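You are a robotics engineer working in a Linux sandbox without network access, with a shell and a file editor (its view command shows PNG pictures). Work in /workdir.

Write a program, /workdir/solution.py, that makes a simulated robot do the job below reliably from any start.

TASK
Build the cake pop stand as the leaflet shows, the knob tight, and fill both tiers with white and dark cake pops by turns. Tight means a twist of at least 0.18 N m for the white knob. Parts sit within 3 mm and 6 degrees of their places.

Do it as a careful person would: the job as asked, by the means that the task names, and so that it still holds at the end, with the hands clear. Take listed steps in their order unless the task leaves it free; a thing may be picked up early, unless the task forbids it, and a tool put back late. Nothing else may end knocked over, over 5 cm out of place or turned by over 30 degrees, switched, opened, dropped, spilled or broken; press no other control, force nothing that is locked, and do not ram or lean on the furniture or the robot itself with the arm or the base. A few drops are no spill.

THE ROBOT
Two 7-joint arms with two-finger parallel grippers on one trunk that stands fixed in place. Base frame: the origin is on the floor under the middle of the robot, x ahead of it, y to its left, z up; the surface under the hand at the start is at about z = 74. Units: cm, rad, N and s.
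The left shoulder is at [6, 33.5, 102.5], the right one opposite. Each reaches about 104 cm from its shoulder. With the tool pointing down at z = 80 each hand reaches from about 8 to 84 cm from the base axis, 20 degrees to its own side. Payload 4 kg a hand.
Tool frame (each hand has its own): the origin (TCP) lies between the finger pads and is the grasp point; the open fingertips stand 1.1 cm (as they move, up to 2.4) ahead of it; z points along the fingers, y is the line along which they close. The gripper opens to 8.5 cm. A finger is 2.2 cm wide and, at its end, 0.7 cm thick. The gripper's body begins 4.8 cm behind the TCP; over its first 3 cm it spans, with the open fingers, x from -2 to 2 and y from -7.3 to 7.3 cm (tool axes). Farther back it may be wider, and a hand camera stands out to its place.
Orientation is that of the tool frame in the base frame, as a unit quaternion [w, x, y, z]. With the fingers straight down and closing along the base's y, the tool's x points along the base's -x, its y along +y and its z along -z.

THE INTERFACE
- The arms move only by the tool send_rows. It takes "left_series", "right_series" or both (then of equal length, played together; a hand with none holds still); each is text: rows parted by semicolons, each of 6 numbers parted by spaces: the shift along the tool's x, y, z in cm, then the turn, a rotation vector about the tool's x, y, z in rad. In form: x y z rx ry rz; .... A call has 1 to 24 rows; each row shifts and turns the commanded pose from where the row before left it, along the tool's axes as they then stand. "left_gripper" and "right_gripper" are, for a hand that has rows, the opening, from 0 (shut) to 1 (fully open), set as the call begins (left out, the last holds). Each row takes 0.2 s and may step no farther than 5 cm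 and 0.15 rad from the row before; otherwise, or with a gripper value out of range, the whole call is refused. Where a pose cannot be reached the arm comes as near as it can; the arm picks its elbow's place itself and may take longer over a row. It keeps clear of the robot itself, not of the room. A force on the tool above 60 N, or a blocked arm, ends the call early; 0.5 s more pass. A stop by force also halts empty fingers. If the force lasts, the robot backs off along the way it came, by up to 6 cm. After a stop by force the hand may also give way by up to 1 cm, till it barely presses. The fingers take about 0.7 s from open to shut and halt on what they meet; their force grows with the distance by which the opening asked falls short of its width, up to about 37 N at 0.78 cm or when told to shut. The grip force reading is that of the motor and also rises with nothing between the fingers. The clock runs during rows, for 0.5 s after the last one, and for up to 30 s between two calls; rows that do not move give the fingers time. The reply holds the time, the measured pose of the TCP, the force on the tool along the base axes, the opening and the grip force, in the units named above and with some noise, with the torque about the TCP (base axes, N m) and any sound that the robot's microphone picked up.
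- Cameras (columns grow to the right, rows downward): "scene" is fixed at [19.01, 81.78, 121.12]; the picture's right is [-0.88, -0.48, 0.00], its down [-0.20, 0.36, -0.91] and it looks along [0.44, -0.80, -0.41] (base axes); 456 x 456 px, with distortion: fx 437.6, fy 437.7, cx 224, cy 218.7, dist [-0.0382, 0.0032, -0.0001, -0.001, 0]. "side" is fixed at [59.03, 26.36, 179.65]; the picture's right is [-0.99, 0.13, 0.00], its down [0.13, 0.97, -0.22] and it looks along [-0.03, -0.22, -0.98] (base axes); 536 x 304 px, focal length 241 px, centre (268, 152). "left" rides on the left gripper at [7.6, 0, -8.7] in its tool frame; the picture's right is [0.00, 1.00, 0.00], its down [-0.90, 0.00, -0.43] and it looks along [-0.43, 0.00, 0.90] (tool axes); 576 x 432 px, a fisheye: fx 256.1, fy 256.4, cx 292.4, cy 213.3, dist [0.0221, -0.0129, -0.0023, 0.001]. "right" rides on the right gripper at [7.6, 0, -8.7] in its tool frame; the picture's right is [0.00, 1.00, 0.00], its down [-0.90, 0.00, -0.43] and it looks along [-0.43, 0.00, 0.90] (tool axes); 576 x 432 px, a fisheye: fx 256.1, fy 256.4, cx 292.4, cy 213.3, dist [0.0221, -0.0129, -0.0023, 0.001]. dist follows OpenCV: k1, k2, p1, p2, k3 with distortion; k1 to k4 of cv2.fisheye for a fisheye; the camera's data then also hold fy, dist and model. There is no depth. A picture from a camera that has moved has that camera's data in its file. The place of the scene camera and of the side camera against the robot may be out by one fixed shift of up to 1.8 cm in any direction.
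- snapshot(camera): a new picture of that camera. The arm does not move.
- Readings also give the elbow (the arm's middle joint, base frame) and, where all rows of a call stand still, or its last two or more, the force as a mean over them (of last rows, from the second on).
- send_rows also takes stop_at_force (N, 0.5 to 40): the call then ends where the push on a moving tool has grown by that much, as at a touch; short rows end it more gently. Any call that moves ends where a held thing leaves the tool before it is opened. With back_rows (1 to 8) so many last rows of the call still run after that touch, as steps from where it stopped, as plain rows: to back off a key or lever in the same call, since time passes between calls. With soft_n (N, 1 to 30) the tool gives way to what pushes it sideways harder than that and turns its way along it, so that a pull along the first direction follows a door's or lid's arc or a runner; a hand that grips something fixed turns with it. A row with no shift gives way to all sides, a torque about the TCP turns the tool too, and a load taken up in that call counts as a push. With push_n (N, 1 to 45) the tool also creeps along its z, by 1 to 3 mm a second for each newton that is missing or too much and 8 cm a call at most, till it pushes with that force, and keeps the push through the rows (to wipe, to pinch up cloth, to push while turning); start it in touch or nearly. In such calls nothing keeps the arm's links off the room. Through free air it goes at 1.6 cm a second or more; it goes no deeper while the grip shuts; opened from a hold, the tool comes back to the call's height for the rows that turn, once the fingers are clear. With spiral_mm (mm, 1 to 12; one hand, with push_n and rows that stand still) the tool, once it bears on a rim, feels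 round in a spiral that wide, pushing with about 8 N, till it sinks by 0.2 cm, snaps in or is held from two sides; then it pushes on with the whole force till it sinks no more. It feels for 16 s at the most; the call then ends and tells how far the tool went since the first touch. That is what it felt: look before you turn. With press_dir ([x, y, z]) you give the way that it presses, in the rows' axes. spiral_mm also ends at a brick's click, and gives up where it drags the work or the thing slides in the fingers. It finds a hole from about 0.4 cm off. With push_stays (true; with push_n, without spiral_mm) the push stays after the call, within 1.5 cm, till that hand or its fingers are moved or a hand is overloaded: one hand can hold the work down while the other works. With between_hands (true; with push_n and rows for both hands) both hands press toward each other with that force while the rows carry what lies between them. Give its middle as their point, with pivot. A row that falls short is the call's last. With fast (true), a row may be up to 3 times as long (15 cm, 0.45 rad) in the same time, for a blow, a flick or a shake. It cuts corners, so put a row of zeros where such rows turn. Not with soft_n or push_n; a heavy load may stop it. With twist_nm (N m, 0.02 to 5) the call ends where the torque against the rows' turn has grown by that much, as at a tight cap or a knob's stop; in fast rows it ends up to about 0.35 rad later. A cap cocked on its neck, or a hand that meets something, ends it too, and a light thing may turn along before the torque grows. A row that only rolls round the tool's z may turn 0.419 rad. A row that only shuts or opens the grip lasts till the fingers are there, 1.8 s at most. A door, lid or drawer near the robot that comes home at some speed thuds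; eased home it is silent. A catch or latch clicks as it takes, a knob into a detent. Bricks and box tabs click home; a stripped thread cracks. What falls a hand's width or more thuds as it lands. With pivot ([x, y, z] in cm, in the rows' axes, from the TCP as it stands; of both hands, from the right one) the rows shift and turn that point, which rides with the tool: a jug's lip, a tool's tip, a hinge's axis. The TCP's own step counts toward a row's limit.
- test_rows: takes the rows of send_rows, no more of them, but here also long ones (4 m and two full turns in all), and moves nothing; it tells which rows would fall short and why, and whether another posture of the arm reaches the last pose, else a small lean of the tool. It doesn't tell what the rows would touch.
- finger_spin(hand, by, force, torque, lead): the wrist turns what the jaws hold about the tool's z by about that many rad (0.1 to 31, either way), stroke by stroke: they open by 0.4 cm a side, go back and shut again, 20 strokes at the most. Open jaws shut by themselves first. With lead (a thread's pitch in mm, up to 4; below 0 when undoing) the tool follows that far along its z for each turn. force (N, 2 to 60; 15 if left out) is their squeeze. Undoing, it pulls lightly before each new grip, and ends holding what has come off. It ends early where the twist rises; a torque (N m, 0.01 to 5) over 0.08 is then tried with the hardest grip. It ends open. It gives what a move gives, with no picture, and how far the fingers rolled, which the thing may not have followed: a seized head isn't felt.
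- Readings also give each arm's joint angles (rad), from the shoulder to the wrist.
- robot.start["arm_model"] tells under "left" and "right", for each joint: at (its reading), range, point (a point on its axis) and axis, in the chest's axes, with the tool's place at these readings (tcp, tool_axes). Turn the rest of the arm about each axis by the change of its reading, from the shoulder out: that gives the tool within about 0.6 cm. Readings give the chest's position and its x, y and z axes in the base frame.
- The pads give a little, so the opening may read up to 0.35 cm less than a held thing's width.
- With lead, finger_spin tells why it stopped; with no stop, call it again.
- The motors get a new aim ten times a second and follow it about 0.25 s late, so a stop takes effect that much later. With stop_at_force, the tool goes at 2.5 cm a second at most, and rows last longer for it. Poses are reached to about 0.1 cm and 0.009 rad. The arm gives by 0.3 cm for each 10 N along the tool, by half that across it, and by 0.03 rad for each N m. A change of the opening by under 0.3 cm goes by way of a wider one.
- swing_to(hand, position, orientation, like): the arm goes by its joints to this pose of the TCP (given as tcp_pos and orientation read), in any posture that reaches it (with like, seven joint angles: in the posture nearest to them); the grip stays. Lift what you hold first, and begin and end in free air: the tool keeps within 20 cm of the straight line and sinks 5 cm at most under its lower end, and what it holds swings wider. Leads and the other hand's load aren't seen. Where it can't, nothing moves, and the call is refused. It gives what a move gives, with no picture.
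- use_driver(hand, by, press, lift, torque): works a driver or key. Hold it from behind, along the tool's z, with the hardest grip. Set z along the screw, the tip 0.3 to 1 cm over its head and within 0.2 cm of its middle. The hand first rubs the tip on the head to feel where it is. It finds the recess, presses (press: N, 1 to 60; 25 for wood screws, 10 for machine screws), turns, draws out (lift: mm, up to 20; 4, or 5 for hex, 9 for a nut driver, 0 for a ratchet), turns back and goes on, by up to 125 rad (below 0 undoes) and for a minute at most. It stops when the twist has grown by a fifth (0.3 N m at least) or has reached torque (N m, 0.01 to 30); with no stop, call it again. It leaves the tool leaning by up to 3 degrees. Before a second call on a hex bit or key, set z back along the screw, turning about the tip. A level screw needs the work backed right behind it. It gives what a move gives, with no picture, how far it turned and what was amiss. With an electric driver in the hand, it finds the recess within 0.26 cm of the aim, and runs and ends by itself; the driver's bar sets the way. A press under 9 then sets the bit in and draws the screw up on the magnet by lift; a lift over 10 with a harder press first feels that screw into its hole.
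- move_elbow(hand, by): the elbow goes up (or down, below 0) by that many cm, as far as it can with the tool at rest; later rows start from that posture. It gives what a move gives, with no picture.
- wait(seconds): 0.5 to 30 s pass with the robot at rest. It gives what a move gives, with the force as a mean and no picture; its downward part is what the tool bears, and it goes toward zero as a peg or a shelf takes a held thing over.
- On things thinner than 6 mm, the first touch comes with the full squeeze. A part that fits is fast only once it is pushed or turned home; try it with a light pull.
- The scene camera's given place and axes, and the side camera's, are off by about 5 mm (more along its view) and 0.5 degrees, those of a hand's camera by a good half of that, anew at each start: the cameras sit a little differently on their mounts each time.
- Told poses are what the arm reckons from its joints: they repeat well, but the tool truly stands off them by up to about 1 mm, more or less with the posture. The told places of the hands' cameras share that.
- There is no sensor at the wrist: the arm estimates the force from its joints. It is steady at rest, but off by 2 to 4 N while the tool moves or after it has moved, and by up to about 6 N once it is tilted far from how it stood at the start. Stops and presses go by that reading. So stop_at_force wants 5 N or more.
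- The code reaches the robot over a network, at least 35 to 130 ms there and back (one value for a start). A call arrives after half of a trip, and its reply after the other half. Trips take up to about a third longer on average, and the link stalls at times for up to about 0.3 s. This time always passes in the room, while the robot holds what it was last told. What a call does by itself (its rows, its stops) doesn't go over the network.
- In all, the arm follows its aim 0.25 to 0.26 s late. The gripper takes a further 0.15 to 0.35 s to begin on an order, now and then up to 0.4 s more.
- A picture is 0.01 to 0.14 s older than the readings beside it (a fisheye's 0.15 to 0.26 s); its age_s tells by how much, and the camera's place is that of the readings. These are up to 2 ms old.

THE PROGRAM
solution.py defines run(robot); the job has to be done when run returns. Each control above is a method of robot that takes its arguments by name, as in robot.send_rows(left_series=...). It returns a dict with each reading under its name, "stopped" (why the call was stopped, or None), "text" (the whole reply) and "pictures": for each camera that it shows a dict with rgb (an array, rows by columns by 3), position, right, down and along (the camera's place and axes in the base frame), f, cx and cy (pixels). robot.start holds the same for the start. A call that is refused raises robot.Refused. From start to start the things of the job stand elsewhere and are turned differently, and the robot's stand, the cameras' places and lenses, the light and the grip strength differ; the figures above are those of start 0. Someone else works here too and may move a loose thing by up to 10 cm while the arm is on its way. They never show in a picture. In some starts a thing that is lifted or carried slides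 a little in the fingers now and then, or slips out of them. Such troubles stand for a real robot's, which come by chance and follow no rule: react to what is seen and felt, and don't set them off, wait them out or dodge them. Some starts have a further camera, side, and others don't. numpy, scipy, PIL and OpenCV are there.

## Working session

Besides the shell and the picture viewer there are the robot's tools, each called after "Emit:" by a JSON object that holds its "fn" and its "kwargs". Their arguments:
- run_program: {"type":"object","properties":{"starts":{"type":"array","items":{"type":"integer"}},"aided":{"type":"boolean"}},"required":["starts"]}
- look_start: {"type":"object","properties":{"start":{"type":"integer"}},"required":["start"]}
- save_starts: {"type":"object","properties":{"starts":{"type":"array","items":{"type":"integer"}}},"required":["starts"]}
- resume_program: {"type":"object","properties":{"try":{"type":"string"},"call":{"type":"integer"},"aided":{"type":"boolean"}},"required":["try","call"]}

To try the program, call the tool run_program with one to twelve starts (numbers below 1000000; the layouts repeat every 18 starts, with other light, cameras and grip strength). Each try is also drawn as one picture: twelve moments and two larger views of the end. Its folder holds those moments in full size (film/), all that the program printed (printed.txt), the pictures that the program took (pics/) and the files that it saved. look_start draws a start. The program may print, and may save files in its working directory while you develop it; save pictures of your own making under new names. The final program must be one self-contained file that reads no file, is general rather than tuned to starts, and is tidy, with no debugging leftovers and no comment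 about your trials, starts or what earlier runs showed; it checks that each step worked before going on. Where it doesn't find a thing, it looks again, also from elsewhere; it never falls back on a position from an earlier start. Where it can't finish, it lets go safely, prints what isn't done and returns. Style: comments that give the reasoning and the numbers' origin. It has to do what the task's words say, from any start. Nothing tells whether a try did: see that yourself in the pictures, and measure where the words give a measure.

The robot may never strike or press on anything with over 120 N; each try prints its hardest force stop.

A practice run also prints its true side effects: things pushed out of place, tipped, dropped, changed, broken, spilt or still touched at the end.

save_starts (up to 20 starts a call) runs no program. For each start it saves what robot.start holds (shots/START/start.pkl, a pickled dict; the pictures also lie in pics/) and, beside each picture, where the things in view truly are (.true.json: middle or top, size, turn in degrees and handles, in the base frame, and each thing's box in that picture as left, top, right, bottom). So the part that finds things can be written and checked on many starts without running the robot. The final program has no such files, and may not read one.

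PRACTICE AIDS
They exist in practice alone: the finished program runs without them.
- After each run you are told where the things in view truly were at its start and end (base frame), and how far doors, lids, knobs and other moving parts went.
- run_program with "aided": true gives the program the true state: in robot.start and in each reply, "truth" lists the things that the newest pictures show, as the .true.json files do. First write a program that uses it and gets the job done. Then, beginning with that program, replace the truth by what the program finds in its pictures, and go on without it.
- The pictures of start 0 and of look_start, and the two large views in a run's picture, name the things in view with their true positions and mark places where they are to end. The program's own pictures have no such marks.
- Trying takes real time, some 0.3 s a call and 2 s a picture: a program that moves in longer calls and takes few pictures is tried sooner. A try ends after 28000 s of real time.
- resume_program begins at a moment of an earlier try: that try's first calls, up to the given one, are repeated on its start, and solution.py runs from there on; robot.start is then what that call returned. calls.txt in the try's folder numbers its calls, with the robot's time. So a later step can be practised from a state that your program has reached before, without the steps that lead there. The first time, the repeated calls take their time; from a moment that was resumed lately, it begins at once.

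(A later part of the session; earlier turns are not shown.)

```bash
cd /workdir; cat src/i_plan.py src/e_world.py src/b_gripper.py
```

```text
# ------------------------------------------------------------------ planning

# Ways to take a thing in ever tighter places: how far above the usual place the fingers stay
# (as a share of the grip's depth) and how far to the side of it, how much wider than the
# thing they open, and what that costs in safety.  The last suits straight walls alone.
STYLES = np.array([(0.0, 0.0, 1.8, 0.0), (0.27, 0.0, 1.8, 0.3), (0.27, 0.0, 0.8, 1.2), (0.27, 0.5, 0.9, 2.0),
                   (0.27, -0.5, 0.9, 2.0), (0.5, 0.0, 0.8, 2.2), (1.1, 0.0, 1.2, 4.0)])
HOVER = 6.0         # from here the camera checks a thing before the fingers go round it
RELEASE = 1.0       # the fingers let go by this much
RELAY_COST = 3.0    # of setting a thing down on the way, to take it anew


class Holds:
    """Ways for a thing to sit in the fingers: its origin and its frame in the tool's axes.

    The fingers close on `width`, `depth` behind their tips and `along` the thing's axis.
    The axis is pitched from the tool's z toward the camera, and yawed toward a finger.
    """

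    def __init__(self, width, depth, alongs, pitches, yaws=(0,)):
        along, pitch, yaw = np.array(list(itertools.product(alongs, np.radians(pitches), np.radians(yaws)))).T
        aims = np.column_stack([np.cos(yaw) * np.sin(pitch), np.sin(yaw), np.cos(yaw) * np.cos(pitch)])
        self.width, self.depth, self.frames = width, depth, shortest_turn(UP, aims)
        self.origins = (fingertip(width) - depth) * UP - along[:, None] * aims
        self.costs = np.minimum(pitch ** 2 * np.where(pitch < 0, 1.5, 1), 2.5) + 2 * yaw ** 2

    @classmethod
    def of(cls, arm):
        """The one hold that an arm has."""
        holds = cls(arm.width, 0, [0], [0])
        holds.origins, holds.frames = arm.held.origin[None], arm.held.frame[None]
        return holds

    def poses(self, thing, count):
        """The tool's poses for each hold, in `count` even steps round the thing's axis."""
        spins = turn(np.multiply.outer(np.arange(count) * TAU / count, UP))
        axes = thing.frame @ spins @ np.swapaxes(self.frames, 1, 2)[:, None]
        return Pose(thing.origin - np.einsum('hsij,hj->hsi', axes, self.origins), axes)


PITCHES = (0, 15, 30, 45, 60, -15, -30, -45, -60)
# The hub is only 2 cm high and the collar 1.2 cm.  A stick that is pitched away from the
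# camera by 15 to 60 degrees hides behind its ball; one that lies is 82 degrees from plumb.
HOLDS = {'column': Holds(3.0, 1.1, [1.2], PITCHES + (90,)), 'tier': Holds(2.8, 1.1, [0.6], PITCHES),
         'collar': Holds(2.2, 0.5, [0.4], PITCHES + (90,)), 'knob': Holds(2.9, 1.1, [1.3], PITCHES + (90, 135))}
HOLDS['white'] = HOLDS['dark'] = Holds(
    2 * BALL_RADIUS, 1.1, [0], (0, 15, 30, 42, 54, 66, 82, 100, -10, -66, -82, -100, -115, -130),
    (0, 20, -20, 40, -40, 55, -55))
# Where there is no room for the fingers beside its ball, a pop is fetched out by its stick.
STICK_HOLDS = Holds(2 * STICK_RADIUS, 0.7, [3.2, 4.5, 6.5], (67, 82, 97, 112, -67, -82, -97, -112, -127))


def unease(poses, boxes, obstacles):
    """The cost of coming near things: slight at 1 cm, and infinite within what the cameras may err by."""
    if not len(poses):
        return np.zeros(0)
    gaps = gripper_gaps(poses, boxes, obstacles)
    return np.where(gaps < 0.12, np.inf, 4 * np.exp(-abs(gaps) / 0.3)).sum(1)


def jaws(width, spare):
    """All that the fingers sweep as they shut on a thing."""
    tip = fingertip(width)
    swept = [[-PAD_HALF_WIDTH, -(width + spare) / 2, tip - 3.75], [PAD_HALF_WIDTH, (width + spare) / 2, tip]]
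    return np.concatenate([gripper_boxes(width + spare), [swept]])


class Bulk:
    """What of a thing the fingers have to keep off: the tier's disc, and a pop's stick or its ball."""

    def __init__(self, thing, holds):
        self.thing = thing
        if holds is STICK_HOLDS:
            self.spheres = beads(thing.origin, BALL_RADIUS)
        elif thing.is_pop:
            self.spheres = beads(thing.at(np.geomspace(1.7, STICK_LENGTH, 16)), STICK_RADIUS)
        else:
            self.spheres = beads([])

    def gap(self, points):
        if self.thing.kind != 'tier':
            return np.full(points.shape[:-1], np.inf)
        start, *size = self.thing.cylinders()[1]
        return cylinder_gap(points, self.thing.at(start), self.thing.axis, *size)

    def beads(self):
        return self.spheres


def rise_of(thing, world):
    """How far a thing has to move straight up or down to be free of its place."""
    hole = world.hole_of(thing)
    if hole:
        return hole.depth + 1.8
    return ROD_TOP + 1.4 - thing.end[2] if world.on_rod(thing) else 2.5


def as_let_go(thing):
    """A thing that is to lie is let go level and 0.2 cm over the table, which leaves room for the fingers."""
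    return thing if thing.upright else Thing(thing.kind, thing.origin + 0.2 * UP, thing.axis * [1, 1, 0])


class Stances:
    """For each arm and hold, the best pose in which to take a thing where it is, or to leave it there."""

    def __init__(self, world, arms, thing, holds, taking, without=()):
        self.arms, self.thing, self.holds, self.rise = arms, thing, holds, rise_of(thing, world)
        self.obstacles = world.obstacles(thing, *without)
        poses = holds.poses(thing if taking else as_let_go(thing), 4 if thing.kind == 'tier' and not taking else 24)
        stops = poses, poses.backed(HOVER if taking else 4.0), poses.shifted(self.rise * UP)
        costs = np.array([np.max([arm.strain(stop) for stop in stops], 0) for arm in arms])
        # Beyond 70 degrees of lean the forearm, which isn't modelled, would come too low.
        lean = angle_between(poses.ahead, -UP)
        costs += np.where(lean > np.radians(70), np.inf, 0.5 * lean ** 2)
        if thing.kind == 'knob' and world.on_rod(thing):
            # To be spun it has to sit along the tool's axis, with the last joint in the middle of its range.
            costs += [np.where(lean > 0.25, np.inf, arm.posture(poses)[3] ** 2) for arm in arms]
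        alive = np.isfinite(costs).any(0)
        crowding, self.styles = np.full(alive.shape, np.inf), np.zeros(alive.shape, int)
        crowding[alive], self.styles[alive] = (self.taking if taking else self.leaving)(poses[alive])
        costs += crowding
        self.poses, self.spins, self.costs = poses, costs.argmin(-1), costs.min(-1)

    def taking(self, poses):
        thing, width = self.thing, self.holds.width
        best, styles = np.full(len(poses), np.inf), np.zeros(len(poses), int)
        for style, (_, _, spare, extra) in enumerate(STYLES[:-1] if thing.is_pop else STYLES):
            styled = self.styled(poses, style)
            cost = np.where(best > extra + 0.5, extra, np.inf)
            # Most poses fail at the table, which is quick to test.
            for boxes, obstacles in ((jaws(width, spare), self.obstacles[:1]), (jaws(width, spare), self.obstacles[1:]),
                                     (gripper_boxes(width), [Bulk(thing, self.holds)])):
                alive = np.isfinite(cost)
                cost[alive] += unease(styled[alive], boxes, obstacles)
            styles[cost < best], best = style, np.minimum(best, cost)
        return self.with_way_in(best, poses), styles

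    def leaving(self, poses):
        return self.with_way_in(unease(poses, gripper_boxes(self.holds.width + RELEASE), self.obstacles), poses), 0

    def with_way_in(self, costs, poses):
        """The costs, raised where the way in or out is tighter than the place itself."""
        for passing in (poses.backed(3.0), poses.backed(HOVER), *(poses.shifted(s * self.rise * UP) for s in (0.5, 1))):
            alive = np.isfinite(costs)
            costs[alive] = np.maximum(costs[alive], unease(passing[alive], gripper_boxes(self.holds.width), self.obstacles))
        return costs

    def styled(self, poses, style):
        higher, aside = STYLES[style, :2]
        return poses.shifted(higher * self.holds.depth * UP + aside * poses.axes[..., 0])

    def pose(self, arm, hold):
        """The pose, and how much wider than the thing the fingers open."""
        index = hold, self.spins[arm, hold]
        return self.styled(self.poses[index], self.styles[index]), STYLES[self.styles[index], 2]


class Move:
    """The best way to take a thing from one place to another in one hold."""

    def __init__(self, source, target):
        costs = source.costs + target.costs + source.holds.costs
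        arm, hold = np.unravel_index(costs.argmin(), costs.shape)
        self.arm, self.cost, self.thing, self.goal = source.arms[arm], costs.min(), source.thing, target.thing
        self.width, (self.pose, self.spare) = source.holds.width, source.pose(arm, hold)
        self.dbg = source.holds.frames[hold][:, 2], source.styles[hold, source.spins[arm, hold]]


def standing_in(hole, colour):
    return Thing(colour, hole.ball)


def rests(world, thing):
    """Where a thing could wait to be taken anew: on free table near the robot, or in the block."""
    others = world.obstacles(thing)[1:]
    spots = np.array(list(itertools.product(range(42, 76, 2), range(-44, 50, 2), [TABLE + 1.0])))
    free = np.minimum.reduce([other.gap(spots) for other in others])
    merit = np.minimum(free - 10, 0) - 0.03 * norm(spots - thing.origin) - 0.08 * abs(spots[:, 0] - 55)
    chosen = []
    for spot in spots[np.argsort(-merit)]:
        if len(chosen) < 3 and all(norm(spot - other) > 15 for other in chosen):
            chosen.append(spot)
    places = []
    for spot in chosen:
        if not thing.is_pop:
            places.append(Thing(thing.kind, at_height(spot, TABLE + thing.length)))
        # A part that lies the wrong way round, or stands on its head, is turned by way of its side.
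        if thing.is_pop or thing.kind != 'tier' and not thing.upright:
            slope = (BALL_RADIUS - STICK_RADIUS) / STICK_LENGTH * thing.is_pop
            places += [Thing(thing.kind, at_height(spot, TABLE + thing.radius) - 2 * way, way - slope * UP)
                       for way in heading(np.radians([-100, -50, 0, 50, 100]))]
    places = [place for place in places if min(other.gap(place.beads()[:, :3]).min() for other in others) > 2]
    spare_holes = [hole for hole in world.holes() if not hole.colour and not world.pop_in(hole)]
    return places + [standing_in(hole, thing.kind) for hole in spare_holes if thing.is_pop]


def relay(world, arms, source, target):
    """The first move of the best way by a rest, and the cost of both moves."""
    thing, best = source.thing, (None, np.inf)
    places = rests(world, thing)
    by_stick = [Stances(world, arms, thing, STICK_HOLDS, True)] if thing.is_pop else []
    for place in places:
        again = None
        for start in [source] + by_stick * (not world.hole_of(place)):
            if np.min(start.costs + start.holds.costs) + RELAY_COST > best[1]:
                continue
            first = Move(start, Stances(world, arms, place, start.holds, False, [thing]))
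            if first.cost + RELAY_COST < best[1]:
                again = again or Stances(world, arms, place, source.holds, True, [thing])
                then = Move(again, target).cost if target else np.min(again.costs + again.holds.costs)
                # A rest from which the goal is still out of reach is better than no move at all.
                best = min(best, (first, first.cost + RELAY_COST + min(then, 30)), key=lambda pair: pair[1])
    return best


def plan(world, arms, things, goal):
    """The next move toward getting one of the things to the goal, or None."""
    holds = HOLDS[goal.kind]
    target = Stances(world, arms, goal, holds, False)
    sources = [Stances(world, arms, thing, holds, True) for thing in things]
    moves = [Move(source, target) for source in sources]
    # Pops that lie about fit few holes directly, so they go first where they do.
    best = min(moves, key=lambda move: move.cost + RELAY_COST * bool(world.hole_of(move.thing)))
    if best.cost < 7:
        return best
    options = [(move, move.cost) for move in moves] + [relay(world, arms, source, target) for source in sources]
    best, cost = min(options, key=lambda pair: pair[1])
    return best if np.isfinite(cost) else None


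def pressing_pose(world, arm):
    """Where a shut hand can hold the foot down, leaning well away from the rod and from the other hand."""
    toward = bearing(arm.shoulder - world.foot.middle)
    # Between the holes, and far enough in that the push doesn't tip the foot.
    sides = [side for side in world.foot.yaw + np.arange(12) * TAU / 12 if abs(wrap(side - toward)) < 1.5]
    side, lean, spin = np.array(list(itertools.product(sides, np.radians([45, 55]), np.arange(24) * TAU / 24))).T
    axes = leaning(np.cross(UP, heading(side)) * lean[:, None], spin)
    tips = Pose(np.zeros(3), axes).to_room(np.vstack([box_corners(box) for box in finger_boxes(0.0)]))
    lowest = tips[np.arange(len(tips)), tips[..., 2].argmin(1)]
    poses = Pose(world.foot.centre(FOOT_TOP) + 7.6 * heading(side) - fingertip(0) * axes[..., 2], axes)
    poses = poses.shifted((FOOT_TOP - poses.tcp[:, 2:] - lowest[:, 2:]) * UP)
    others = [obstacle for obstacle in world.obstacles() if obstacle is not world.foot]
    # The pads' flat end bears better than a corner, and the side of the arm's own shoulder is freest.
    costs = arm.strain(poses) + unease(poses, gripper_boxes(0.0), others) + wrap(side - toward) ** 2
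    costs += arm.strain(poses.backed(HOVER)) + 2 * abs(axes[:, 2, 1])
    if not np.isfinite(costs.min()):
        raise Trouble(f'the {arm.side} hand has no room to hold the foot')
    return poses[costs.argmin()]


class OtherHand:
    """The hand that isn't moving, as an obstacle."""

    def __init__(self, arm):
        self.pose, self.boxes = arm.pose, gripper_boxes(arm.opening)

    def gap(self, points):
        local = (points - self.pose.tcp) @ self.pose.axes
        return box_gaps(local, self.boxes)

    def beads(self):
        return beads(self.pose.to_room(np.vstack([box_edges(box, 4.0) for box in self.boxes[-5:]])))


class Clutter:
    """The layer over the table in which someone may have moved things."""

    def gap(self, points):
        return points[..., 2] - (CUP_TOP - 1.5)

    def beads(self):
        return beads([])


def route(arm, goal, obstacles):
    """Legs of a free path to a pose: up, across and down, no higher than need be."""
    boxes = gripper_boxes(arm.opening)

    def gaps(*legs):
        return np.min([gripper_gaps(arm.within_reach(leg), boxes, obstacles, arm.held).min(0) for leg in legs], 0)

    # The way out and the way in may be as tight as the ends are, and want 1 cm to spare where they can have it.
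    ends = gaps(arm.pose[None], goal[None])

    def lack(*legs):
        return max(np.max(np.minimum(ends, 1.0) - 0.1 - gaps(*legs)), 0)

    def from_under(pose):
        """A leaning hand may have to back out from under something before it can rise."""
        best, least = pose, lack(glide(pose, pose.shifted(14 * UP)))
        for backed in (pose.backed(distance) for distance in (2, 4, 7)):
            shortfall = lack(glide(pose, backed), glide(backed, backed.shifted(14 * UP))) if least else 0
            if shortfall < least - 0.05:
                best, least = backed, shortfall
        return best

    start, end = from_under(arm.pose), from_under(goal)
    # The wrist has to turn the way that keeps its last joint in range.
    extra_turns = min((0, 1, -1), key=lambda turns: abs(np.unwrap(arm.posture(glide(start, end, turns))[3])).max())
    options = []
    for height in max(start.tcp[2], end.tcp[2]) + np.arange(0, 35, 2.5):
        top_start, top_end = (Pose(at_height(pose.tcp, height), pose.axes) for pose in (start, end))
        up, over, down = glide(start, top_start), glide(top_start, top_end, extra_turns), glide(top_end, end)
        # The quick way across wants 2.5 cm to spare.
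        spare = gaps(over).min()
        if not arm.held and norm(top_end.tcp - top_start.tcp) > 8:
            spare = min(spare, max(gripper_gaps(over, boxes, [Clutter()]).min(), 2.0))
        options.append((max(lack(up, down), 0.2 * (2.5 - spare)), [glide(arm.pose, start), up, over, down, glide(end, goal)]))
        if options[-1][0] <= 0 or height > 110:
            break
    legs = min(options, key=lambda option: option[0])[1]
    if np.any(gaps(*legs) < np.minimum(ends - 0.15, 0.1)):
        raise Trouble(f'there is no free way for the {arm.side} hand')
    return [arm.within_reach(leg) for leg in legs if leg[0].misses(leg[-1], 0.02, 0.002) or len(leg) > 2]


# ------------------------------------------------------------------ what is known of the room

class Hole:
    """A hole for a stick; colour is what the leaflet wants in it, or None in the drying block."""

    def __init__(self, owner, index, mouth, depth, colour):
        self.owner, self.index, self.mouth, self.depth, self.colour = owner, index, mouth, depth, colour
        self.ball = mouth + (STICK_LENGTH - depth) * UP

    def holds(self, pop):
        # A stick has some play in its hole, and may not have gone all the way in.
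        return pop.is_pop and norm(pop.origin - self.ball - 0.3 * UP) < 1.3


class World:
    def __init__(self):
        self.foot = self.block = self.tray = self.leaflet = self.cup = None
        self.things = []        # the pops, and the parts that are not on the rod
        self.built = []         # the kinds of the parts on the rod
        self.tier_turn = np.pi / 4      # from the foot's x axis to a hole of the tier, as the leaflet shows

    def seat(self, kind):
        """A part as it sits in the finished stand."""
        return Thing(kind, self.foot.centre(SEATS[kind] + PARTS[kind][1]), -UP, heading(self.foot.yaw + self.tier_turn))

    def next_part(self):
        return next((kind for kind in PARTS if kind not in self.built), None)

    def on_rod(self, thing):
        return not thing.is_pop and thing.upright and norm((thing.origin - self.foot.middle)[:2]) < 1

    def holes(self):
        """In the leaflet's view from above, the foot's left hole and the tier's far left one are dark."""
        owners = [('block', self.block.holes(), BLOCK_HOLE_DEPTH)] if self.block else []
        if 'tier' in self.built:
            owners.append(('tier', self.seat('tier').holes(), HOLE_DEPTH))
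        owners.append(('foot', self.foot.holes(), HOLE_DEPTH))
        return [Hole(owner, i, mouth, depth, None if owner == 'block' else COLOURS[(i + 1) % 2])
                for owner, mouths, depth in owners for i, mouth in enumerate(mouths)]

    def pop_in(self, hole):
        return next(filter(hole.holds, self.things), None)

    def filled(self, hole):
        """Whether a hole has the pop in it that the leaflet wants there."""
        return any(hole.holds(thing) and thing.kind == hole.colour for thing in self.things)

    def hole_of(self, thing):
        return next((hole for hole in self.holes() if hole.holds(thing)), None)

    def fixtures(self):
        found = [Bench()] + [slab for slab in (self.foot, self.block, self.tray, self.leaflet, self.cup) if slab]
        return found + [self.seat(kind) for kind in self.built]

    def obstacles(self, *without):
        rod = [Rod(*self.foot.values)] if self.foot else []
        return self.fixtures() + rod + [thing for thing in self.things if thing not in without]

    def room(self, points):
        """The free space round points, leaving the loose things out."""
        return np.minimum.reduce([fixture.gap(points) for fixture in self.fixtures()])

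    def floor(self, point):
        """The height of the flat surface under a point."""
        heights = np.array([TIER_TOP, BLOCK_TOP, FOOT_TOP, TRAY_FLOOR, TABLE])
        heights = heights[heights < max(point[2], TABLE + 0.1)]
        return heights[np.argmax(self.room(at_height(point, 0) + (heights[:, None] - 0.05) * UP) < 0)]

    def hides(self, view, points):
        """Which points the foot, the block or the tier hide: the line of sight comes out through their top."""
        tops = [(self.foot, FOOT_TOP), (self.block, BLOCK_TOP), ('tier' in self.built and self.seat('tier'), TIER_TOP)]
        sight, hidden = view.position - points, False
        for solid, top in tops:
            if solid:
                rise = top - 0.1 - points[..., 2:]
                hidden = hidden | ((rise[..., 0] > 0) & (solid.gap(points + sight * rise / sight[..., 2:]) < 0.3))
        return hidden


def box_gaps(points, boxes):
    """The distance from each point to the nearest of the boxes."""
    return beyond(*(np.maximum(boxes[:, 0, i] - points[..., i, None], points[..., i, None] - boxes[:, 1, i])
                    for i in range(3))).min(-1)


def gripper_gaps(poses, boxes, obstacles, held=None):
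    """How near the gripper, with what it holds, comes to each obstacle: one column for each."""
    corners = np.vstack([beads(box_corners(box)) for box in boxes])
    spheres = np.vstack([corners, held.beads()]) if held else corners
    centres = poses.to_room(spheres[:, :3])
    low, high = boxes[:, 0].min(0) - 4, boxes[:, 1].max(0) + 4
    columns = []
    for obstacle in obstacles:
        edges = obstacle.beads()
        # A pop is all beads, so the gripper's corners tell nothing new about it.
        first = len(corners) * getattr(obstacle, 'is_pop', False)
        faces = (obstacle.gap(centres[:, first:]) - spheres[first:, 3]).min(1, initial=9.0)
        local = poses.to_tool(edges[:, :3])
        near = np.all((local > low) & (local < high), -1)
        gaps = np.full(near.shape, 9.0)
        gaps[near] = box_gaps(local[near], boxes)
        columns.append(np.minimum(faces, (gaps - edges[:, 3]).min(1, initial=9.0)))
    return np.column_stack(columns)


# ------------------------------------------------------------------ the gripper

OPEN = 8.5
PAD_HALF_WIDTH = 1.1
PAD_THICKNESS = 0.75
CAMERA_PLACE = np.array([7.6, 0.0, -8.7])
CAMERA_TILT = 0.4443            # the camera looks along (-0.43, 0, 0.90) of the tool
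CAMERA_AXES = turn([0, -CAMERA_TILT, 0]) @ turn([0, 0, np.pi / 2])


def fingertip(opening):
    """How far the fingertips stand ahead of the TCP: they swing forward as they shut."""
    return float(np.interp(opening, [1.5, 3.0, 4.5, 6.5, OPEN], [2.4, 2.35, 2.14, 1.7, 1.06]))


def finger_boxes(opening):
    """Corners (low, high) in tool axes of boxes round the pads, their backs and the links."""
    half, tip = opening / 2, fingertip(opening)
    one = np.array([
        [[-PAD_HALF_WIDTH, half, tip - 3.75], [PAD_HALF_WIDTH, half + PAD_THICKNESS, tip]],
        [[-0.9, half + PAD_THICKNESS, tip - 3.75], [0.9, half + 1.25, tip - 0.6]],
        [[-1.5, half, tip - 5.2], [1.5, half + 1.8, tip - 3.7]],
        [[-1.5, half, tip - 5.2], [1.5, half + 3.3, tip - 4.1]],
        [[-1.9, min(half, 2.5), -9.5], [1.9, max(6.8, half + 3.2), tip - 5.0]]])
    other = np.sort(one * [1, -1, 1], axis=1)
    palm = [[[-2.0, -4.0, -10.0], [2.0, 4.0, -4.8]]]
    return np.concatenate([one, other, palm])


# What lies behind the palm: the base, its cable box, the camera, the camera's holder
# and the wrist, whose centre is 31 cm behind the TCP.
BODY_BOXES = np.array([
    [[-3.9, -3.9, -14.0], [3.9, 3.9, -7.0]],
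    [[-5.3, -2.0, -12.4], [-3.0, 2.0, -8.2]],
    [[4.0, -1.5, -12.5], [10.2, 1.5, -8.2]],
    [[3.7, -4.7, -16.5], [8.0, 4.7, -14.0]],
    [[-4.5, -4.5, -36.0], [4.5, 4.5, -14.0]]])


def gripper_boxes(opening):
    """The fingers, and the body with 0.5 cm to spare for its cables and screws."""
    return np.concatenate([finger_boxes(opening), BODY_BOXES + [[-0.5], [0.5]]])


def box_corners(box):
    return np.array(list(itertools.product(*box.T)))


def box_edges(box, spacing):
    """Points along the twelve edges of a box."""
    corners = box_corners(box)
    return np.concatenate([
        np.linspace(a, b, int(norm(b - a) / spacing) + 2)
        for a, b in itertools.combinations(corners, 2) if np.count_nonzero(a != b) == 1])
```

```bash
cd /workdir; cat src/c_view.py; sed -n 330,460p src/g_find.py
```

```text
# ------------------------------------------------------------------ pictures

LIGHT, WARM, YELLOW, SOLID = range(4)
ANY = (LIGHT, WARM)     # for an edge whose background isn't known


def disc_kernel(size):
    return cv2.getStructuringElement(cv2.MORPH_ELLIPSE, (size, size))


class View:
    """A hand camera's picture, in channels that don't depend on exposure or colour cast.

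    LIGHT is 1 on the table.  WARM, log(red / blue), ignores shade: 0 on the table and on
    white parts, 0.2 on white chocolate, 0.65 on wood.  YELLOW is high on brass alone.
    SOLID is LIGHT without thin bright lines, such as the icing on a dark pop.
    """

    def __init__(self, picture, side, tcp, opening, mount):
        self.side, self.tcp, self.opening = side, np.array(tcp, float), opening
        told = np.array([picture['right'], picture['down'], picture['along']], float).T
        self.tool = turn(turn_vector(told @ CAMERA_AXES.T))
        self.focal = np.array([picture['f'], picture.get('fy', picture['f'])])
        self.centre = np.array([picture['cx'], picture['cy']])
        self.dist = np.array(picture['dist'], float)
        rgb = cv2.GaussianBlur(np.asarray(picture['rgb'], np.float32), (0, 0), 0.7)
        self.size, self.ball_maps = rgb.shape[:2], None
        self.set_mount(mount)
        rgb = (rgb + 2) / (self.table_colour(rgb) + 2)
        red, green, blue = np.moveaxis(np.log(cv2.GaussianBlur(rgb, (0, 0), 0.6)), -1, 0)
        self.channels = [np.float32(c) for c in (rgb.mean(-1), red - blue, 2 * green - red - blue)]
        self.channels.append(cv2.morphologyEx(self.channels[LIGHT], cv2.MORPH_OPEN, disc_kernel(9)))

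    def set_mount(self, mount):
        """mount: the camera's shift and turn, in tool axes, from its nominal place."""
        self.position = self.tcp + self.tool @ (CAMERA_PLACE + mount[:3])
        self.axes = self.tool @ turn(mount[3:]) @ CAMERA_AXES
        # The lens's image circle ends about 1.1 rad off its axis.
        self.inside = np.zeros(self.size, np.uint8)
        cv2.circle(self.inside, tuple(int(c) for c in self.centre), int(1.07 * self.focal[0]), 1, -1)
        self.inside[:2] = self.inside[-2:] = 0
        self.free = self.inside.copy()
        for box in finger_boxes(self.opening):
            self.hide(self.from_tool(box_edges(box, 1.0)))

    def table_colour(self, rgb):
        """The table is the least warm of the bright surfaces."""
        pixels = rgb[self.free > 0][::7]
        pixels = pixels[pixels.sum(1) >= np.percentile(pixels.sum(1), 65)]
        warmth = np.log((pixels[:, 0] + 2) / (pixels[:, 2] + 2))
        return np.median(pixels[warmth < np.percentile(warmth, 25) + 0.06], axis=0)

    def hide(self, points):
        """Takes the hull of these points, and 3 px round it, out of the usable picture."""
        hull = cv2.convexHull(np.int32(self.project(points).round()))
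        cv2.fillConvexPoly(self.free, hull, 0)
        cv2.polylines(self.free, [hull], True, 0, 6)

    def from_tool(self, points):
        return self.tcp + points @ self.tool.T

    def project(self, points):
        q = (points - self.position) @ self.axes
        off = np.hypot(q[..., 0], q[..., 1]) + 1e-9
        angle = np.minimum(np.arctan2(off, q[..., 2]), 1.4)
        a2, k = angle * angle, self.dist
        scale = angle * (1 + a2 * (k[0] + a2 * (k[1] + a2 * (k[2] + a2 * k[3])))) / off
        return q[..., :2] * scale[..., None] * self.focal + self.centre

    def lookup(self, image, pixels, how=cv2.INTER_LINEAR):
        # cv2.remap takes maps of under 32767 rows and columns.
        flat = np.float32(pixels).reshape(-1, 2)
        padded = np.pad(flat, ((0, -len(flat) % 256 or 256), (0, 0))).reshape(-1, 256, 2)
        values = cv2.remap(image, padded, None, how, borderMode=cv2.BORDER_REPLICATE)
        return values.ravel()[:len(flat)].reshape(pixels.shape[:-1])

    def read(self, channel, points):
        """The channel where these points of the room appear; NaN where they can't be seen."""
        pixels = self.project(points)
        seen = self.lookup(self.free, pixels, cv2.INTER_NEAREST)
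        return np.where(seen, self.lookup(self.channels[channel], pixels), np.nan)

    def sees(self, points):
        return self.lookup(self.free, self.project(points), cv2.INTER_NEAREST) > 0


class Edge:
    """Points of an outline, with the way along it and the way out of the thing.

    sign tells whether the channel is higher inside (1), lower (-1) or either (0).
    """

    def __init__(self, points, along, outward, channel, sign):
        self.points, self.along, self.outward = np.broadcast_arrays(points, along, outward)
        self.channel, self.sign = channel, sign
        self.shown = np.ones(len(self.points), bool)

    def facing(self, view):
        """Where the wall under this edge faces the camera."""
        return np.sum(self.outward * (view.position - self.points), -1) > 0

    def only(self, shown):
        self.shown = self.shown & shown
        return self


def circle(centre, axis, radius, count, channel, sign):
    first, second = across(axis)
    angle = (np.arange(count)[:, None] + 0.5) * TAU / count
    outward = np.cos(angle) * first + np.sin(angle) * second
    return Edge(centre + radius * outward, np.cross(axis, outward), outward, channel, sign)


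def line(a, b, outward, count, channel, sign):
    return Edge(np.linspace(a, b, count), unit(b - a), outward, channel, sign)


def ball_outline(centre, radius, view, count, channel, sign):
    sight = centre - view.position
    share = (radius / norm(sight)) ** 2
    return circle(centre - share * sight, unit(sight), radius * np.sqrt(1 - share), count, channel, sign)


def flanks(a, b, radius, view, count, channel, sign):
    """The two straight outlines of a cylinder from a to b."""
    axis = unit(b - a)
    toward = view.position - a
    toward = toward - axis * (toward @ axis)
    share = min(radius / norm(toward), 0.99)
    sideways = np.cross(axis, unit(toward)) * np.sqrt(1 - share ** 2)
    outwards = [unit(toward) * share + sign_ * sideways for sign_ in (1, -1)]
    return [line(a + radius * out, b + radius * out, out, count, channel, sign) for out in outwards]


def find_steps(view, edge, reach, mask):
    """Looks across an edge, reach pixels to each side, for the nearest strong step.

    Returns the pixels found, the normals there, which points are in view and how clear
    each step is, from 0 to 1.
    """
    pixels = view.project(edge.points)
    along = unit(view.project(edge.points + 0.01 * edge.along) - pixels)
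    normal = along[:, ::-1] * [1, -1]
    outward = view.project(edge.points + 0.01 * edge.outward) - pixels
    normal *= np.where(np.sum(normal * outward, -1) < 0, -1, 1)[:, None]
    offsets = np.arange(-reach - 1.5, reach + 1.6, 0.5)
    track = pixels[:, None] + offsets[:, None] * normal[:, None]
    tracks = track + np.array([-1, 0, 1])[:, None, None, None] * along[:, None]
    profiles = np.array([view.lookup(view.channels[i], tracks).mean(0) for i in np.atleast_1d(edge.channel)])
    slopes = (profiles[..., :-4] - profiles[..., 4:]) / 2
    slope = slopes[0] * edge.sign if edge.sign else np.linalg.norm(slopes, axis=0)
    offsets = offsets[2:-2]
    before, here, after = slope[:, :-2], slope[:, 1:-1], slope[:, 2:]
    merit = np.where((here >= before) & (here > after), here, 0) * np.exp(-0.5 * (offsets[1:-1] / reach) ** 2)
    rows, best = np.arange(len(pixels)), merit.argmax(1)
    before, here, after = before[rows, best], here[rows, best], after[rows, best]
    shift = offsets[1:-1][best] + 0.25 * (before - after) / np.minimum(before - 2 * here + after, -1e-6)
    seen = edge.shown & view.lookup(mask, track[:, [2, -3]], cv2.INTER_NEAREST).all(1)
    # Grain makes slopes of up to about 0.008 a pixel.
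    clarity = seen * (merit[rows, best] > 0) * ramp(here, 0.006, 0.025)
    return pixels + shift[:, None] * normal, normal, seen, clarity


class Fit:
    """Moves a thing's outline onto the steps in the pictures.

    outline(values, view) gives the thing's edges; spread tells how far each value may be
    off its start.  Blur and shade push all steps in or out alike, by about `swell` pixels.
    Afterwards: values, seen (points in view) and support (the share of them that lie
    within 1.2 px of a step).
    """

    def __init__(self, views, outline, start, spread, reaches=(6, 4, 2.5, 2), on_gripper=False, swell=0.5):
        start, spread = np.array(start, float), np.array(spread, float)
        state, width = np.zeros(len(start) + 1), np.append(spread, swell)

        def pixels(values):
            return np.concatenate([view.project(np.concatenate([e.points for e in outline(values, view)]))
                                   for view in views])

        for reach in reaches:
            values = start + state[:-1] * spread
            steps = [find_steps(view, edge, reach, view.inside if on_gripper else view.free)
                     for view in views for edge in outline(values, view)]
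            target, normal, seen, clarity = (np.concatenate(part) for part in zip(*steps))
            now = pixels(values)
            gap = np.sum((target - now) * normal, -1)
            slopes = [np.sum((pixels(values + nudge) - now) * normal, -1) / 1e-3 for nudge in np.diag(spread * 1e-3)]
            jacobian = np.stack(slopes + [np.full(len(gap), width[-1])], -1)
            gap += jacobian[:, :-1] @ state[:-1]
            for scale in np.geomspace(reach / 2, max(reach / 4, 0.5), 8):
                weight = clarity / (1 + ((gap - jacobian @ state) / scale) ** 2) ** 2
                weighted = jacobian.T * weight
                state = np.linalg.solve(weighted @ jacobian + np.eye(len(state)), weighted @ gap)
        self.values = start + state[:-1] * spread
        self.error = np.sqrt(np.diag(np.linalg.inv(weighted @ jacobian + np.eye(len(state)))))[:-1] * spread
        self.swell = state[-1] * width[-1]
        self.misses = np.where(clarity, gap - jacobian @ state, np.nan)[seen]
        self.seen = int(seen.sum())
        self.support = np.sum(clarity * (abs(gap - jacobian @ state) < 1.2)) / max(self.seen, 1)


def pad_outline(view, opening):
    """The pads' outline against the table.

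    Their edges are rounded, so it lies 0.13 to 0.19 cm inside the corners of a sharp box.
    """
    inner, tip, side = 0.985 * opening / 2, fingertip(opening) - 0.185, 0.966
    outer = inner + 0.83
    lines = [([-side, inner, tip - 3.3], [-side, inner, tip - 0.5], [0, -1, 0], 14),
             ([-0.6, inner, tip], [0.6, inner, tip], [0, -1, 0], 8),
             ([side, inner + 0.2, tip], [side, outer - 0.15, tip], [0, 0, 1], 6),
             ([side, outer, tip - 0.15], [side, outer, tip - 0.6], [0, 1, 0], 4)]
    return [line(view.from_tool(mirror * a), view.from_tool(mirror * b), view.tool @ (mirror * out), count, LIGHT, -1)
            for mirror in np.array([[1, 1, 1], [1, -1, 1]]) for a, b, out, count in lines]


def fit_mount(views):
    """Where a hand's camera truly sits, from the pads in pictures taken with the nominal mount."""
    def outline(mount, view):
        # To a camera that is off, the pads seem off the other way.
        back = view.tool @ turn(-mount[3:]) @ view.tool.T
        nominal = view.from_tool(CAMERA_PLACE)
        edges = pad_outline(view, round(2 * view.opening) / 2)
        for edge in edges:
            edge.points = nominal + (edge.points - nominal - view.tool @ mount[:3]) @ back.T
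        return edges

    # A shift of 1 cm moves the pads by 20 px, too far for one fit: it begins from several sides.
    starts = [np.array([x, y, 0, 0, 0, 0]) for x in (-0.6, 0, 0.6) for y in (-0.4, 0.4)]
    fits = [Fit(views, outline, start, [0.5] * 3 + [0.005] * 3, (12, 8, 4, 2.5, 2), True) for start in starts]
    return max(fits, key=lambda fit: fit.support)
        view.hide(np.vstack([edge.points for edge in flanks(thing.origin, thing.end, STICK_RADIUS, view, 2, None, 0)]))
    else:
        view.hide(thing.beads()[:, :3])


def resight(thing, view, world):
    """A resting thing anew from one close picture, or None if it is no longer there.

    What it rests on gives its height, which one picture could not.
    """
    def outline(values, view):
        edges = placed(values).ball_edges(view) if thing.is_pop else placed(values).outline(view)
        return [edge.only(~world.hides(view, edge.points)) for edge in edges]

    def placed(values):
        return thing.nudged(np.array([*values[:2], 0, 0, 0, values[2]]))

    fit = Fit([view], outline, np.zeros(3), [0.4, 0.4, 0.06], (9, 6, 4, 2.5, 2))
    print('   resight', thing.kind, fit.values.round(2), fit.seen, '%.2f' % fit.support)
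    if fit.seen < 12 or fit.support < 0.4 or norm(fit.values[:2]) > 0.9:
        return None
    seen, hole = placed(fit.values), world.hole_of(thing)
    if hole:
        return Thing(seen.kind, seen.origin, hole.mouth - hole.depth * UP - seen.origin)
    if seen.is_pop:
        balls = [other.origin for other in world.things if other.is_pop]
        axis, score = find_stick([view], world, seen.origin, balls)
        print('   lying stick %.2f was %.2f' % (score, stick_scores([view], world, seen.origin, seen.axis[None], balls)[0]), 'turned %.1f' % np.degrees(angle_between(axis, seen.axis)), (axis - seen.axis).round(2))
        if score > max(stick_scores([view], world, seen.origin, seen.axis[None], balls)[0] + 0.15, 0.4):
            return Thing(seen.kind, seen.origin, axis)
    return seen


def sight_held(arm, view):
    """The held thing as the hand's camera shows it, or None.

    Between the pads a thing can slide, pivot and roll, but it stays in the middle.  One
    picture tells depth poorly, so a shift is put down to the thing's weight where it can be.
    """
    load, sideways = arm.load, arm.pose.axes[:, 1]
    down = unit(sideways * sideways[2] - UP)
    lever = load.origin - arm.pose.tcp - (fingertip(arm.width) - 1) * arm.pose.ahead

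    def placed(values):
        slide, drift, pivot, roll = values
        shift = slide * down + drift * np.cross(sideways, down) + turn(pivot * sideways) @ lever - lever
        return load.nudged(np.concatenate([shift, pivot * sideways + roll * load.axis]))

    def outline(values, view):
        return placed(values).ball_edges(view) if load.is_pop else placed(values).outline(view)

    def merit(fit):
        return fit.support * ramp(fit.seen, 6, 14) - 0.15 * norm(fit.values[:2]) - 0.5 * abs(fit.values[2])

    def best_fit(slides, drifts, pivots, spread):
        # The tier's hub rolls by up to 10 degrees as the fingers shut.
        starts = itertools.product(slides, drifts, pivots, (0, -0.15, 0.15) if load.kind == 'tier' else (0,))
        return max((Fit([view], outline, start, spread, swell=1.5 if load.is_pop else 0.5) for start in starts), key=merit)

    # A grasp is off by about 0.1 cm in any direction; three times that is a slide.
    fit = best_fit([0], [0], [0], [0.1, 0.1, 0.004, 0.06])
    print('   held', load.kind, fit.values.round(2), fit.error.round(2), fit.seen, '%.2f %.2f' % (fit.support, fit.swell))
    if fit.support < 0.55 or norm(fit.values[:2]) > 0.3:
        slid = best_fit([0, 0.5, 1.0], [0], [0], [0.25, 0.08, 0.004, 0.06])
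        print('   slid?', slid.values.round(2), slid.error.round(2), slid.seen, '%.2f %.2f' % (slid.support, slid.swell))
        fit = slid if merit(slid) > merit(fit) - 0.05 else fit
    if fit.support < 0.5:
        # A ball looks the same however it has pivoted.
        ball = load.is_pop and arm.width > 1
        loose = best_fit([0, 0.5, 1.0], [-0.5, 0, 0.5], [0] if ball else [-0.25, 0, 0.25],
                         [0.25, 0.25, 0.004 if ball else 0.1, 0.06])
        print('   loose?', loose.values.round(2), loose.error.round(2), loose.seen, '%.2f %.2f' % (loose.support, loose.swell))
        fit = loose if merit(loose) > merit(fit) + 0.15 else fit
    if merit(fit) > 0.3:
        return placed(fit.values)


def sight_stick(pop, view, world):
    """A held pop with its stick as the picture shows it, or None.  The tip has to show against wood."""
    axes = directions(60000)
    axes = axes[angle_between(axes, pop.axis) < 0.35]
    balls = [thing.origin for thing in world.things + [pop] if thing.is_pop]
    tips = pop.origin + STICK_LENGTH * axes
    sights = unit(tips - view.position)
    aside = unit(np.cross(axes, sights))
    onward = np.cross(sights, aside)

    def evidence(points):
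        light, warm = ([view.read(channel, points + 0.45 * side * aside) for side in (0, 1, -1)]
                       for channel in (LIGHT, WARM))
        whiter = (np.minimum(*warm[1:]) - warm[0]) / 0.3
        # Against the table it is lighter or darker, as the light falls.
        apart = np.maximum(light[0] - np.maximum(*light[1:]), np.minimum(*light[1:]) - light[0]) / 0.12
        value = np.clip(np.maximum(whiter, apart * (abs(warm[0]) < 0.25)), 0, 1)
        return np.where(over_balls(points, balls, view), np.nan, value)

    shaft = evidence(pop.origin + np.linspace(3, STICK_LENGTH - 0.3, 10)[:, None, None] * axes)
    last, past = evidence(tips), evidence(tips + 0.45 * onward)
    scores = np.nansum(shaft, 0) / (np.isfinite(shaft).sum(0) + 1) + np.nan_to_num(last - past)
    # Other sticks are in view too, so the farther it has turned, the clearer it has to show.
    scores -= 3 * angle_between(axes, pop.axis)
    best = scores.argmax()
    guess = Thing(pop.kind, pop.origin, axes[best])

    def placed(values):
        return guess.nudged(np.concatenate([np.zeros(3), guess.frame[:, :2] @ values]))

    fit = Fit([view], lambda values, view: placed(values).tip_edges(view), np.zeros(2), [0.04, 0.04], (4, 2.5, 2))
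    print('   stick', '%.2f' % scores[best], fit.values.round(3), fit.error.round(3), fit.seen, '%.2f %.2f' % (fit.support, fit.swell), 'turned %.1f' % np.degrees(angle_between(placed(fit.values).axis, pop.axis)))
    if scores[best] > 0.7 and fit.support > 0.35:
        return placed(fit.values)


def sight_slab(slab, view, world):
    """The foot or the block anew from one picture, or None if it is no longer there."""
    for thing in world.things + [world.seat(kind) for kind in world.built]:
        hide_thing(view, thing)
    seen, fit = fit_slab(slab, [view], (0.4, 0.4, 0.02), (9, 6, 4, 2.5, 2))
    print('   slab', (seen.values - slab.values).round(2), fit.seen, '%.2f' % fit.support)
    return seen if fit.support > 0.4 else None


def sight_hole(hole, view):
    """A hole's mouth by its own dark spot, or None."""
    fit = Fit([view], lambda shift, view: [hole_edge(hole.mouth + [*shift, 0])], np.zeros(2), [0.25, 0.25], (4, 2.5, 2))
    print('   hole', fit.values.round(2), fit.seen, '%.2f %.2f' % (fit.support, fit.swell))
    return hole.mouth + [*fit.values, 0] if fit.seen >= 6 and fit.support > 0.6 else None
```

```bash
cd /workdir; cat dev.py t_tip.py t_mouth.py src/dev_rec.py; ls; ls runs 2>/dev/null | tail -30
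```

```text
import sys,glob,warnings,time; sys.path.insert(0,'/workdir')
from data import *
for f in sorted(glob.glob('/workdir/src/[a-y]_*.py')): exec(compile(open(f).read(),f,'exec'))
np.set_printoptions(precision=2,suppress=True,linewidth=200)
def views_of(run,mounts=None,told=False):
    out=[]; T={}
    for sd,p,r,t in shots(run):
        v=View(p,sd,r[sd+'_tcp_pos'],r[sd+'_grip_width'],np.zeros(6) if mounts is None else mounts[sd]); v.rgb=p['rgb']; v.pic=p; v.truth=t
        if told: v.tcp=np.array(p['position'])-v.tool@CAMERA_PLACE; v.set_mount(np.zeros(6) if mounts is None else mounts[sd])
        out.append(v)
        for x in t or []: T[(x['name'],tuple(np.round(np.array(x['centre'])/2)))]=x
    return out,list(T.values())
def named(T,n): return [t for t in T if n in t['name']]
def draw(v,edges,sc=3,box=None,gamma=0.7):
    im=cv2.resize((255*(v.rgb/255.)**gamma).astype(np.uint8),None,fx=sc,fy=sc,interpolation=cv2.INTER_CUBIC)
    for e in edges:
        for u in v.project(e.points if hasattr(e,'points') else np.asarray(e).reshape(-1,3)): cv2.circle(im,tuple(int(round(((x+.5)*sc-.5)*4)) for x in u),4,(0,255,0),-1,cv2.LINE_AA,2)
    if box is not None: l,t,r,b=[int(x*sc) for x in box]; im=np.pad(im,((600,600),(600,600),(0,0)))[t+600:b+600,l+600:r+600]
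    return im
def save(ims,cols,name='v/f.png'):
    h=max(i.shape[0] for i in ims); w=max(i.shape[1] for i in ims); W=np.zeros((h*((len(ims)+cols-1)//cols),w*cols,3),np.uint8)
    for k,i in enumerate(ims): W[k//cols*h:k//cols*h+i.shape[0],k%cols*w:k%cols*w+i.shape[1]]=i
    Image.fromarray(W).save(name)
class Look:
    """One recorded look: view(), world, arm (pose, held, load), about (Things among the caller's locals), truth."""
    def __init__(s,run,i,d,pic,truth):
        s.run,s.i,s.d,s.pic,s.truth,s.caller=run,i,d,pic,truth,d['caller']
        s.about={k:Thing(*v) for k,v in d['about'].items()}
        w=s.world=World()
        for n,c in dict(foot=Foot,block=Block,tray=Tray,leaflet=Leaflet,cup=Cup).items():
            if d['slabs'][n] is not None: setattr(w,n,c(*d['slabs'][n]))
        w.things=[Thing(*t) for t in d['things']]; w.built=d['built']; w.tier_turn=d['tier_turn']
        a=s.arm=Arm.__new__(Arm); a.side=d['side']; a.sign=1 if a.side=='left' else -1; a.shoulder=SHOULDER*[1,a.sign,1]
        a.pose=Pose(d['tcp'],d['axes']); a.opening=d['opening']; a.width=d['width']; a.mount=d['mount']; a.held=d['held'] and Thing(*d['held'])
    def view(s,mount=None):
        p=dict(s.pic); p['rgb']=np.array(Image.open(p['file']).convert('RGB'))
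        v=View(p,s.d['side'],s.d['tcp'],s.d['opening'],s.d['mount'] if mount is None else mount); v.rgb=p['rgb']; return v
def looks(run):
    log=pickle.load(open(f'runs/{run}/log.pkl','rb')); D=pickle.load(open(f'runs/{run}/looks.pkl','rb'))
    fs=sorted((f for f in glob.glob(f'runs/{run}/pics/*.png') if not f.split('/')[-1].startswith('000_') and f.split('_')[-1] in('left.png','right.png')),key=lambda f:int(f.split('/')[-1].split('_')[0]))
    return [Look(run,i,d,dict(log[d['call']][2]['pictures'][d['side']],file=f),log[d['call']][2].get('truth')) for i,(d,f) in enumerate(zip(D,fs))]
def shown(edges): return [e.points[e.shown] for e in edges if e.shown.any()]
def crop(v,p,edges=(),r=50,sc=4):
    u=v.project(np.asarray(p,float)); return draw(v,edges,sc,(u[0]-r,u[1]-r,u[0]+r,u[1]+r))[:2*r*sc,:2*r*sc]
"""At each sight_mouth look: estimate vs truth at the end of the following sink."""
from dev import *
import dev,builtins; P=builtins.print
dev.__dict__['print']=lambda *a:None
run=sys.argv[1]; L=looks(run); log=pickle.load(open(f'runs/{run}/log.pkl','rb')); lines=open(f'runs/{run}/dev.txt').read().split('\n')
for i in map(int,sys.argv[2:]):
    l=L[i]; n=L[i+1]
    s=[x for x in lines if x[4:7].strip()==str(i) and 'sink' in x]
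    if not s: continue
    c=int(s[0][:3]) if s[0][3]=='/' else None; c-=1; side=l.arm.side
    for cc in (c-1,c):
        r=log[cc][2]; pose=Pose(r[side+'_tcp_pos'],Rotation.from_quat(np.roll(r[side+'_orientation'],-1)).as_matrix())
        if not n.arm.held: n=l
        ld=n.arm.held.moved(pose.axes,pose.tcp)
        T=min(named(r['truth'],'cake'),key=lambda t:norm(np.array(t['centre'])-ld.at(3.95)))
        F=named(r['truth'],'round')[0]; foot=Foot(*F['centre'][:2],np.radians(F['yaw']+90)); 
        tr=named(r['truth'],'upper'); H=list(foot.holes())
        if tr: H+=list(Thing('tier',[*tr[0]['centre'][:2],85.2],-UP,heading(np.radians(tr[0]['yaw']+45))).holes())
        h=min(H,key=lambda h:norm(h-ld.end))
        P(run[-2:],i,cc,'est tip-hole',ld.end-h,'true mid-hole',(T['centre']-h)-[0,0,5.5],'tilt',T['tilt'],'esttilt %.1f'%np.degrees(angle_between(ld.axis,-UP)),'cam',unit((pose.tcp+pose.axes@CAMERA_PLACE-h))[:2],s[0][8:].split()[1] if cc==c else '')
"""Crops of sight_mouth looks with the fitted tip (green) and the hole (red)."""
from dev import *
import os
import dev,builtins; P=builtins.print
dev.__dict__['print']=lambda *a:None
ims=[]; C={}
for a in sys.argv[1:]:
    run,i=a.split(':'); run=glob.glob('runs/*_start'+run if '_' not in run else 'runs/'+run)[-1][5:]; i=int(i)
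    if run not in C: C[run]=looks(run)
    l=C[run][i]; v=l.view(); ld=sight_held(l.arm,v) or l.arm.load; p=sight_stick(ld,v,l.world); q=p or ld
    h=min(l.world.holes(),key=lambda h:norm(h.mouth-q.end)); hide_thing(v,q); m=sight_hole(h,v); m=h.mouth if m is None else m
    u=v.project(q.at(8.2)); sc=6; r=int(os.environ.get("R",32)); sc=192//r
    im=draw(v,[q.at(np.array([5,6,7,8,9.45]))],sc)
    for x in v.project(circle(m-0.09*UP,UP,.33,8,0,0).points): cv2.circle(im,tuple(int((y+.5)*sc) for y in x),1,(255,0,0),-1)
    im=np.pad(im,((600,600),(600,600),(0,0)))[int((u[1]-r)*sc)+600:,int((u[0]-r)*sc)+600:][:2*r*sc,:2*r*sc].copy()
    cv2.putText(im,a+('' if p else ' none'),(4,16),0,.55,(0,255,255),1); ims.append(im)
save(ims,4)


class Recorder:
    """Development only: logs every call and reply (without the pixels)."""
    def __init__(self, robot):
        self._robot = robot
        self.start = robot.start
        self.Refused = robot.Refused
        self.log = [('start', {}, self._slim(robot.start))]
        self.t = 0

    @staticmethod
    def _slim(r):
        out = dict(r)
        out['pictures'] = {c: {k: v for k, v in p.items() if k != 'rgb'} for c, p in r['pictures'].items()}
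        return out

    def __getattr__(self, name):
        def call(**kw):
            try:
                r = getattr(self._robot, name)(**kw)
            except self.Refused as e:
                self.log.append((name, kw, str(e)))
                raise
            self.log.append((name, kw, self._slim(r)))
            self.t = r.get('t', self.t)
            import time; self.log[-1][2]['wall'] = time.time()
            return r
        return call


_run, _print, _lines, _rec, _looks, _look, _init = run, print, [], [], [], Arm.look, Job.__init__


def print(*a):
    _lines.append('%3d/%-3d ' % (len(_rec[0].log), len(_looks) - 1) + ' '.join(str(x) for x in a))


def _plain(t):
    return t and (t.kind, t.origin.copy(), t.axis.copy(), t.spoke.copy())


def _job_init(self, robot):
    _rec.append(self)
    _init(self, robot)


def _arm_look(self):
    import sys
    view, w, f = _look(self), _rec[1].world, sys._getframe(1)
    slabs = {n: getattr(w, n) and getattr(w, n).values.copy() for n in ('foot', 'block', 'tray', 'leaflet', 'cup')}
    about = {n: _plain(v) for n, v in f.f_locals.items() if isinstance(v, Thing)}
    _looks.append(dict(call=len(_rec[0].log) - 1, side=self.side, tcp=self.pose.tcp.copy(), axes=self.pose.axes.copy(), opening=self.opening,
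                       mount=self.mount.copy(), held=_plain(self.held), width=self.width, slabs=slabs, things=[_plain(t) for t in w.things], built=list(w.built),
                       tier_turn=w.tier_turn, caller=f.f_code.co_name + '<' + f.f_back.f_code.co_name, about=about))
    return view


Arm.look, Job.__init__ = _arm_look, _job_init


def run(robot):
    import pickle, traceback
    rec = Recorder(robot); _rec.append(rec)
    np.set_printoptions(precision=2, suppress=True, linewidth=200)
    try:
        _run(rec)
    except Exception:
        _lines.append(traceback.format_exc()); _print(_lines[-1][-300:])
    finally:
        pickle.dump(rec.log, open('log.pkl', 'wb'))
        pickle.dump(_looks, open('looks.pkl', 'wb'))
        open('dev.txt', 'w').write('\n'.join(_lines) + '\n')
        _print('\n'.join(l for l in _lines if l[8:9] not in ' ' and ' -> ' not in l and not l.startswith('Traceback'))[-700:])
__pycache__
bak
build.sh
cmp.py
data.py
dev.py
ed.py
kin0.py
layouts.py
lib0.py
mont.py
mot0.py
pics
prof.py
runs
seq.sh
shots
solution.py
src
start0
summ.py
survey_script.py
t_all.py
t_cal.py
t_cal2.py
t_close.py
t_close2.py
t_dbg.py
t_feat.py
t_find.py
t_find2.py
t_held.py
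t_held2.py
t_ins.py
t_k.py
t_knob.py
t_leaf.py
t_log.py
t_mock.py
t_mouth.py
t_plan.py
t_pops.py
t_seq.py
t_show.py
t_stat.py
t_tip.py
t_warn.py
t_why.py
t_y.py
t_yaw.py
top.py
v
x_knob.py
x_survey.py
011_start45
012_start39
012_start46
012_start47
012_start48
012_start49
012_start50
012_start51
012_start52
012_start53
012_start58
012_start60
013_start0
014_start0
015_start61
015_start62
015_start65
016_start62
017_start63
017_start64
017_start66
017_start67
017_start68
017_start69
017_start70
017_start71
017_start72
017_start73
017_start74
017_start75
```

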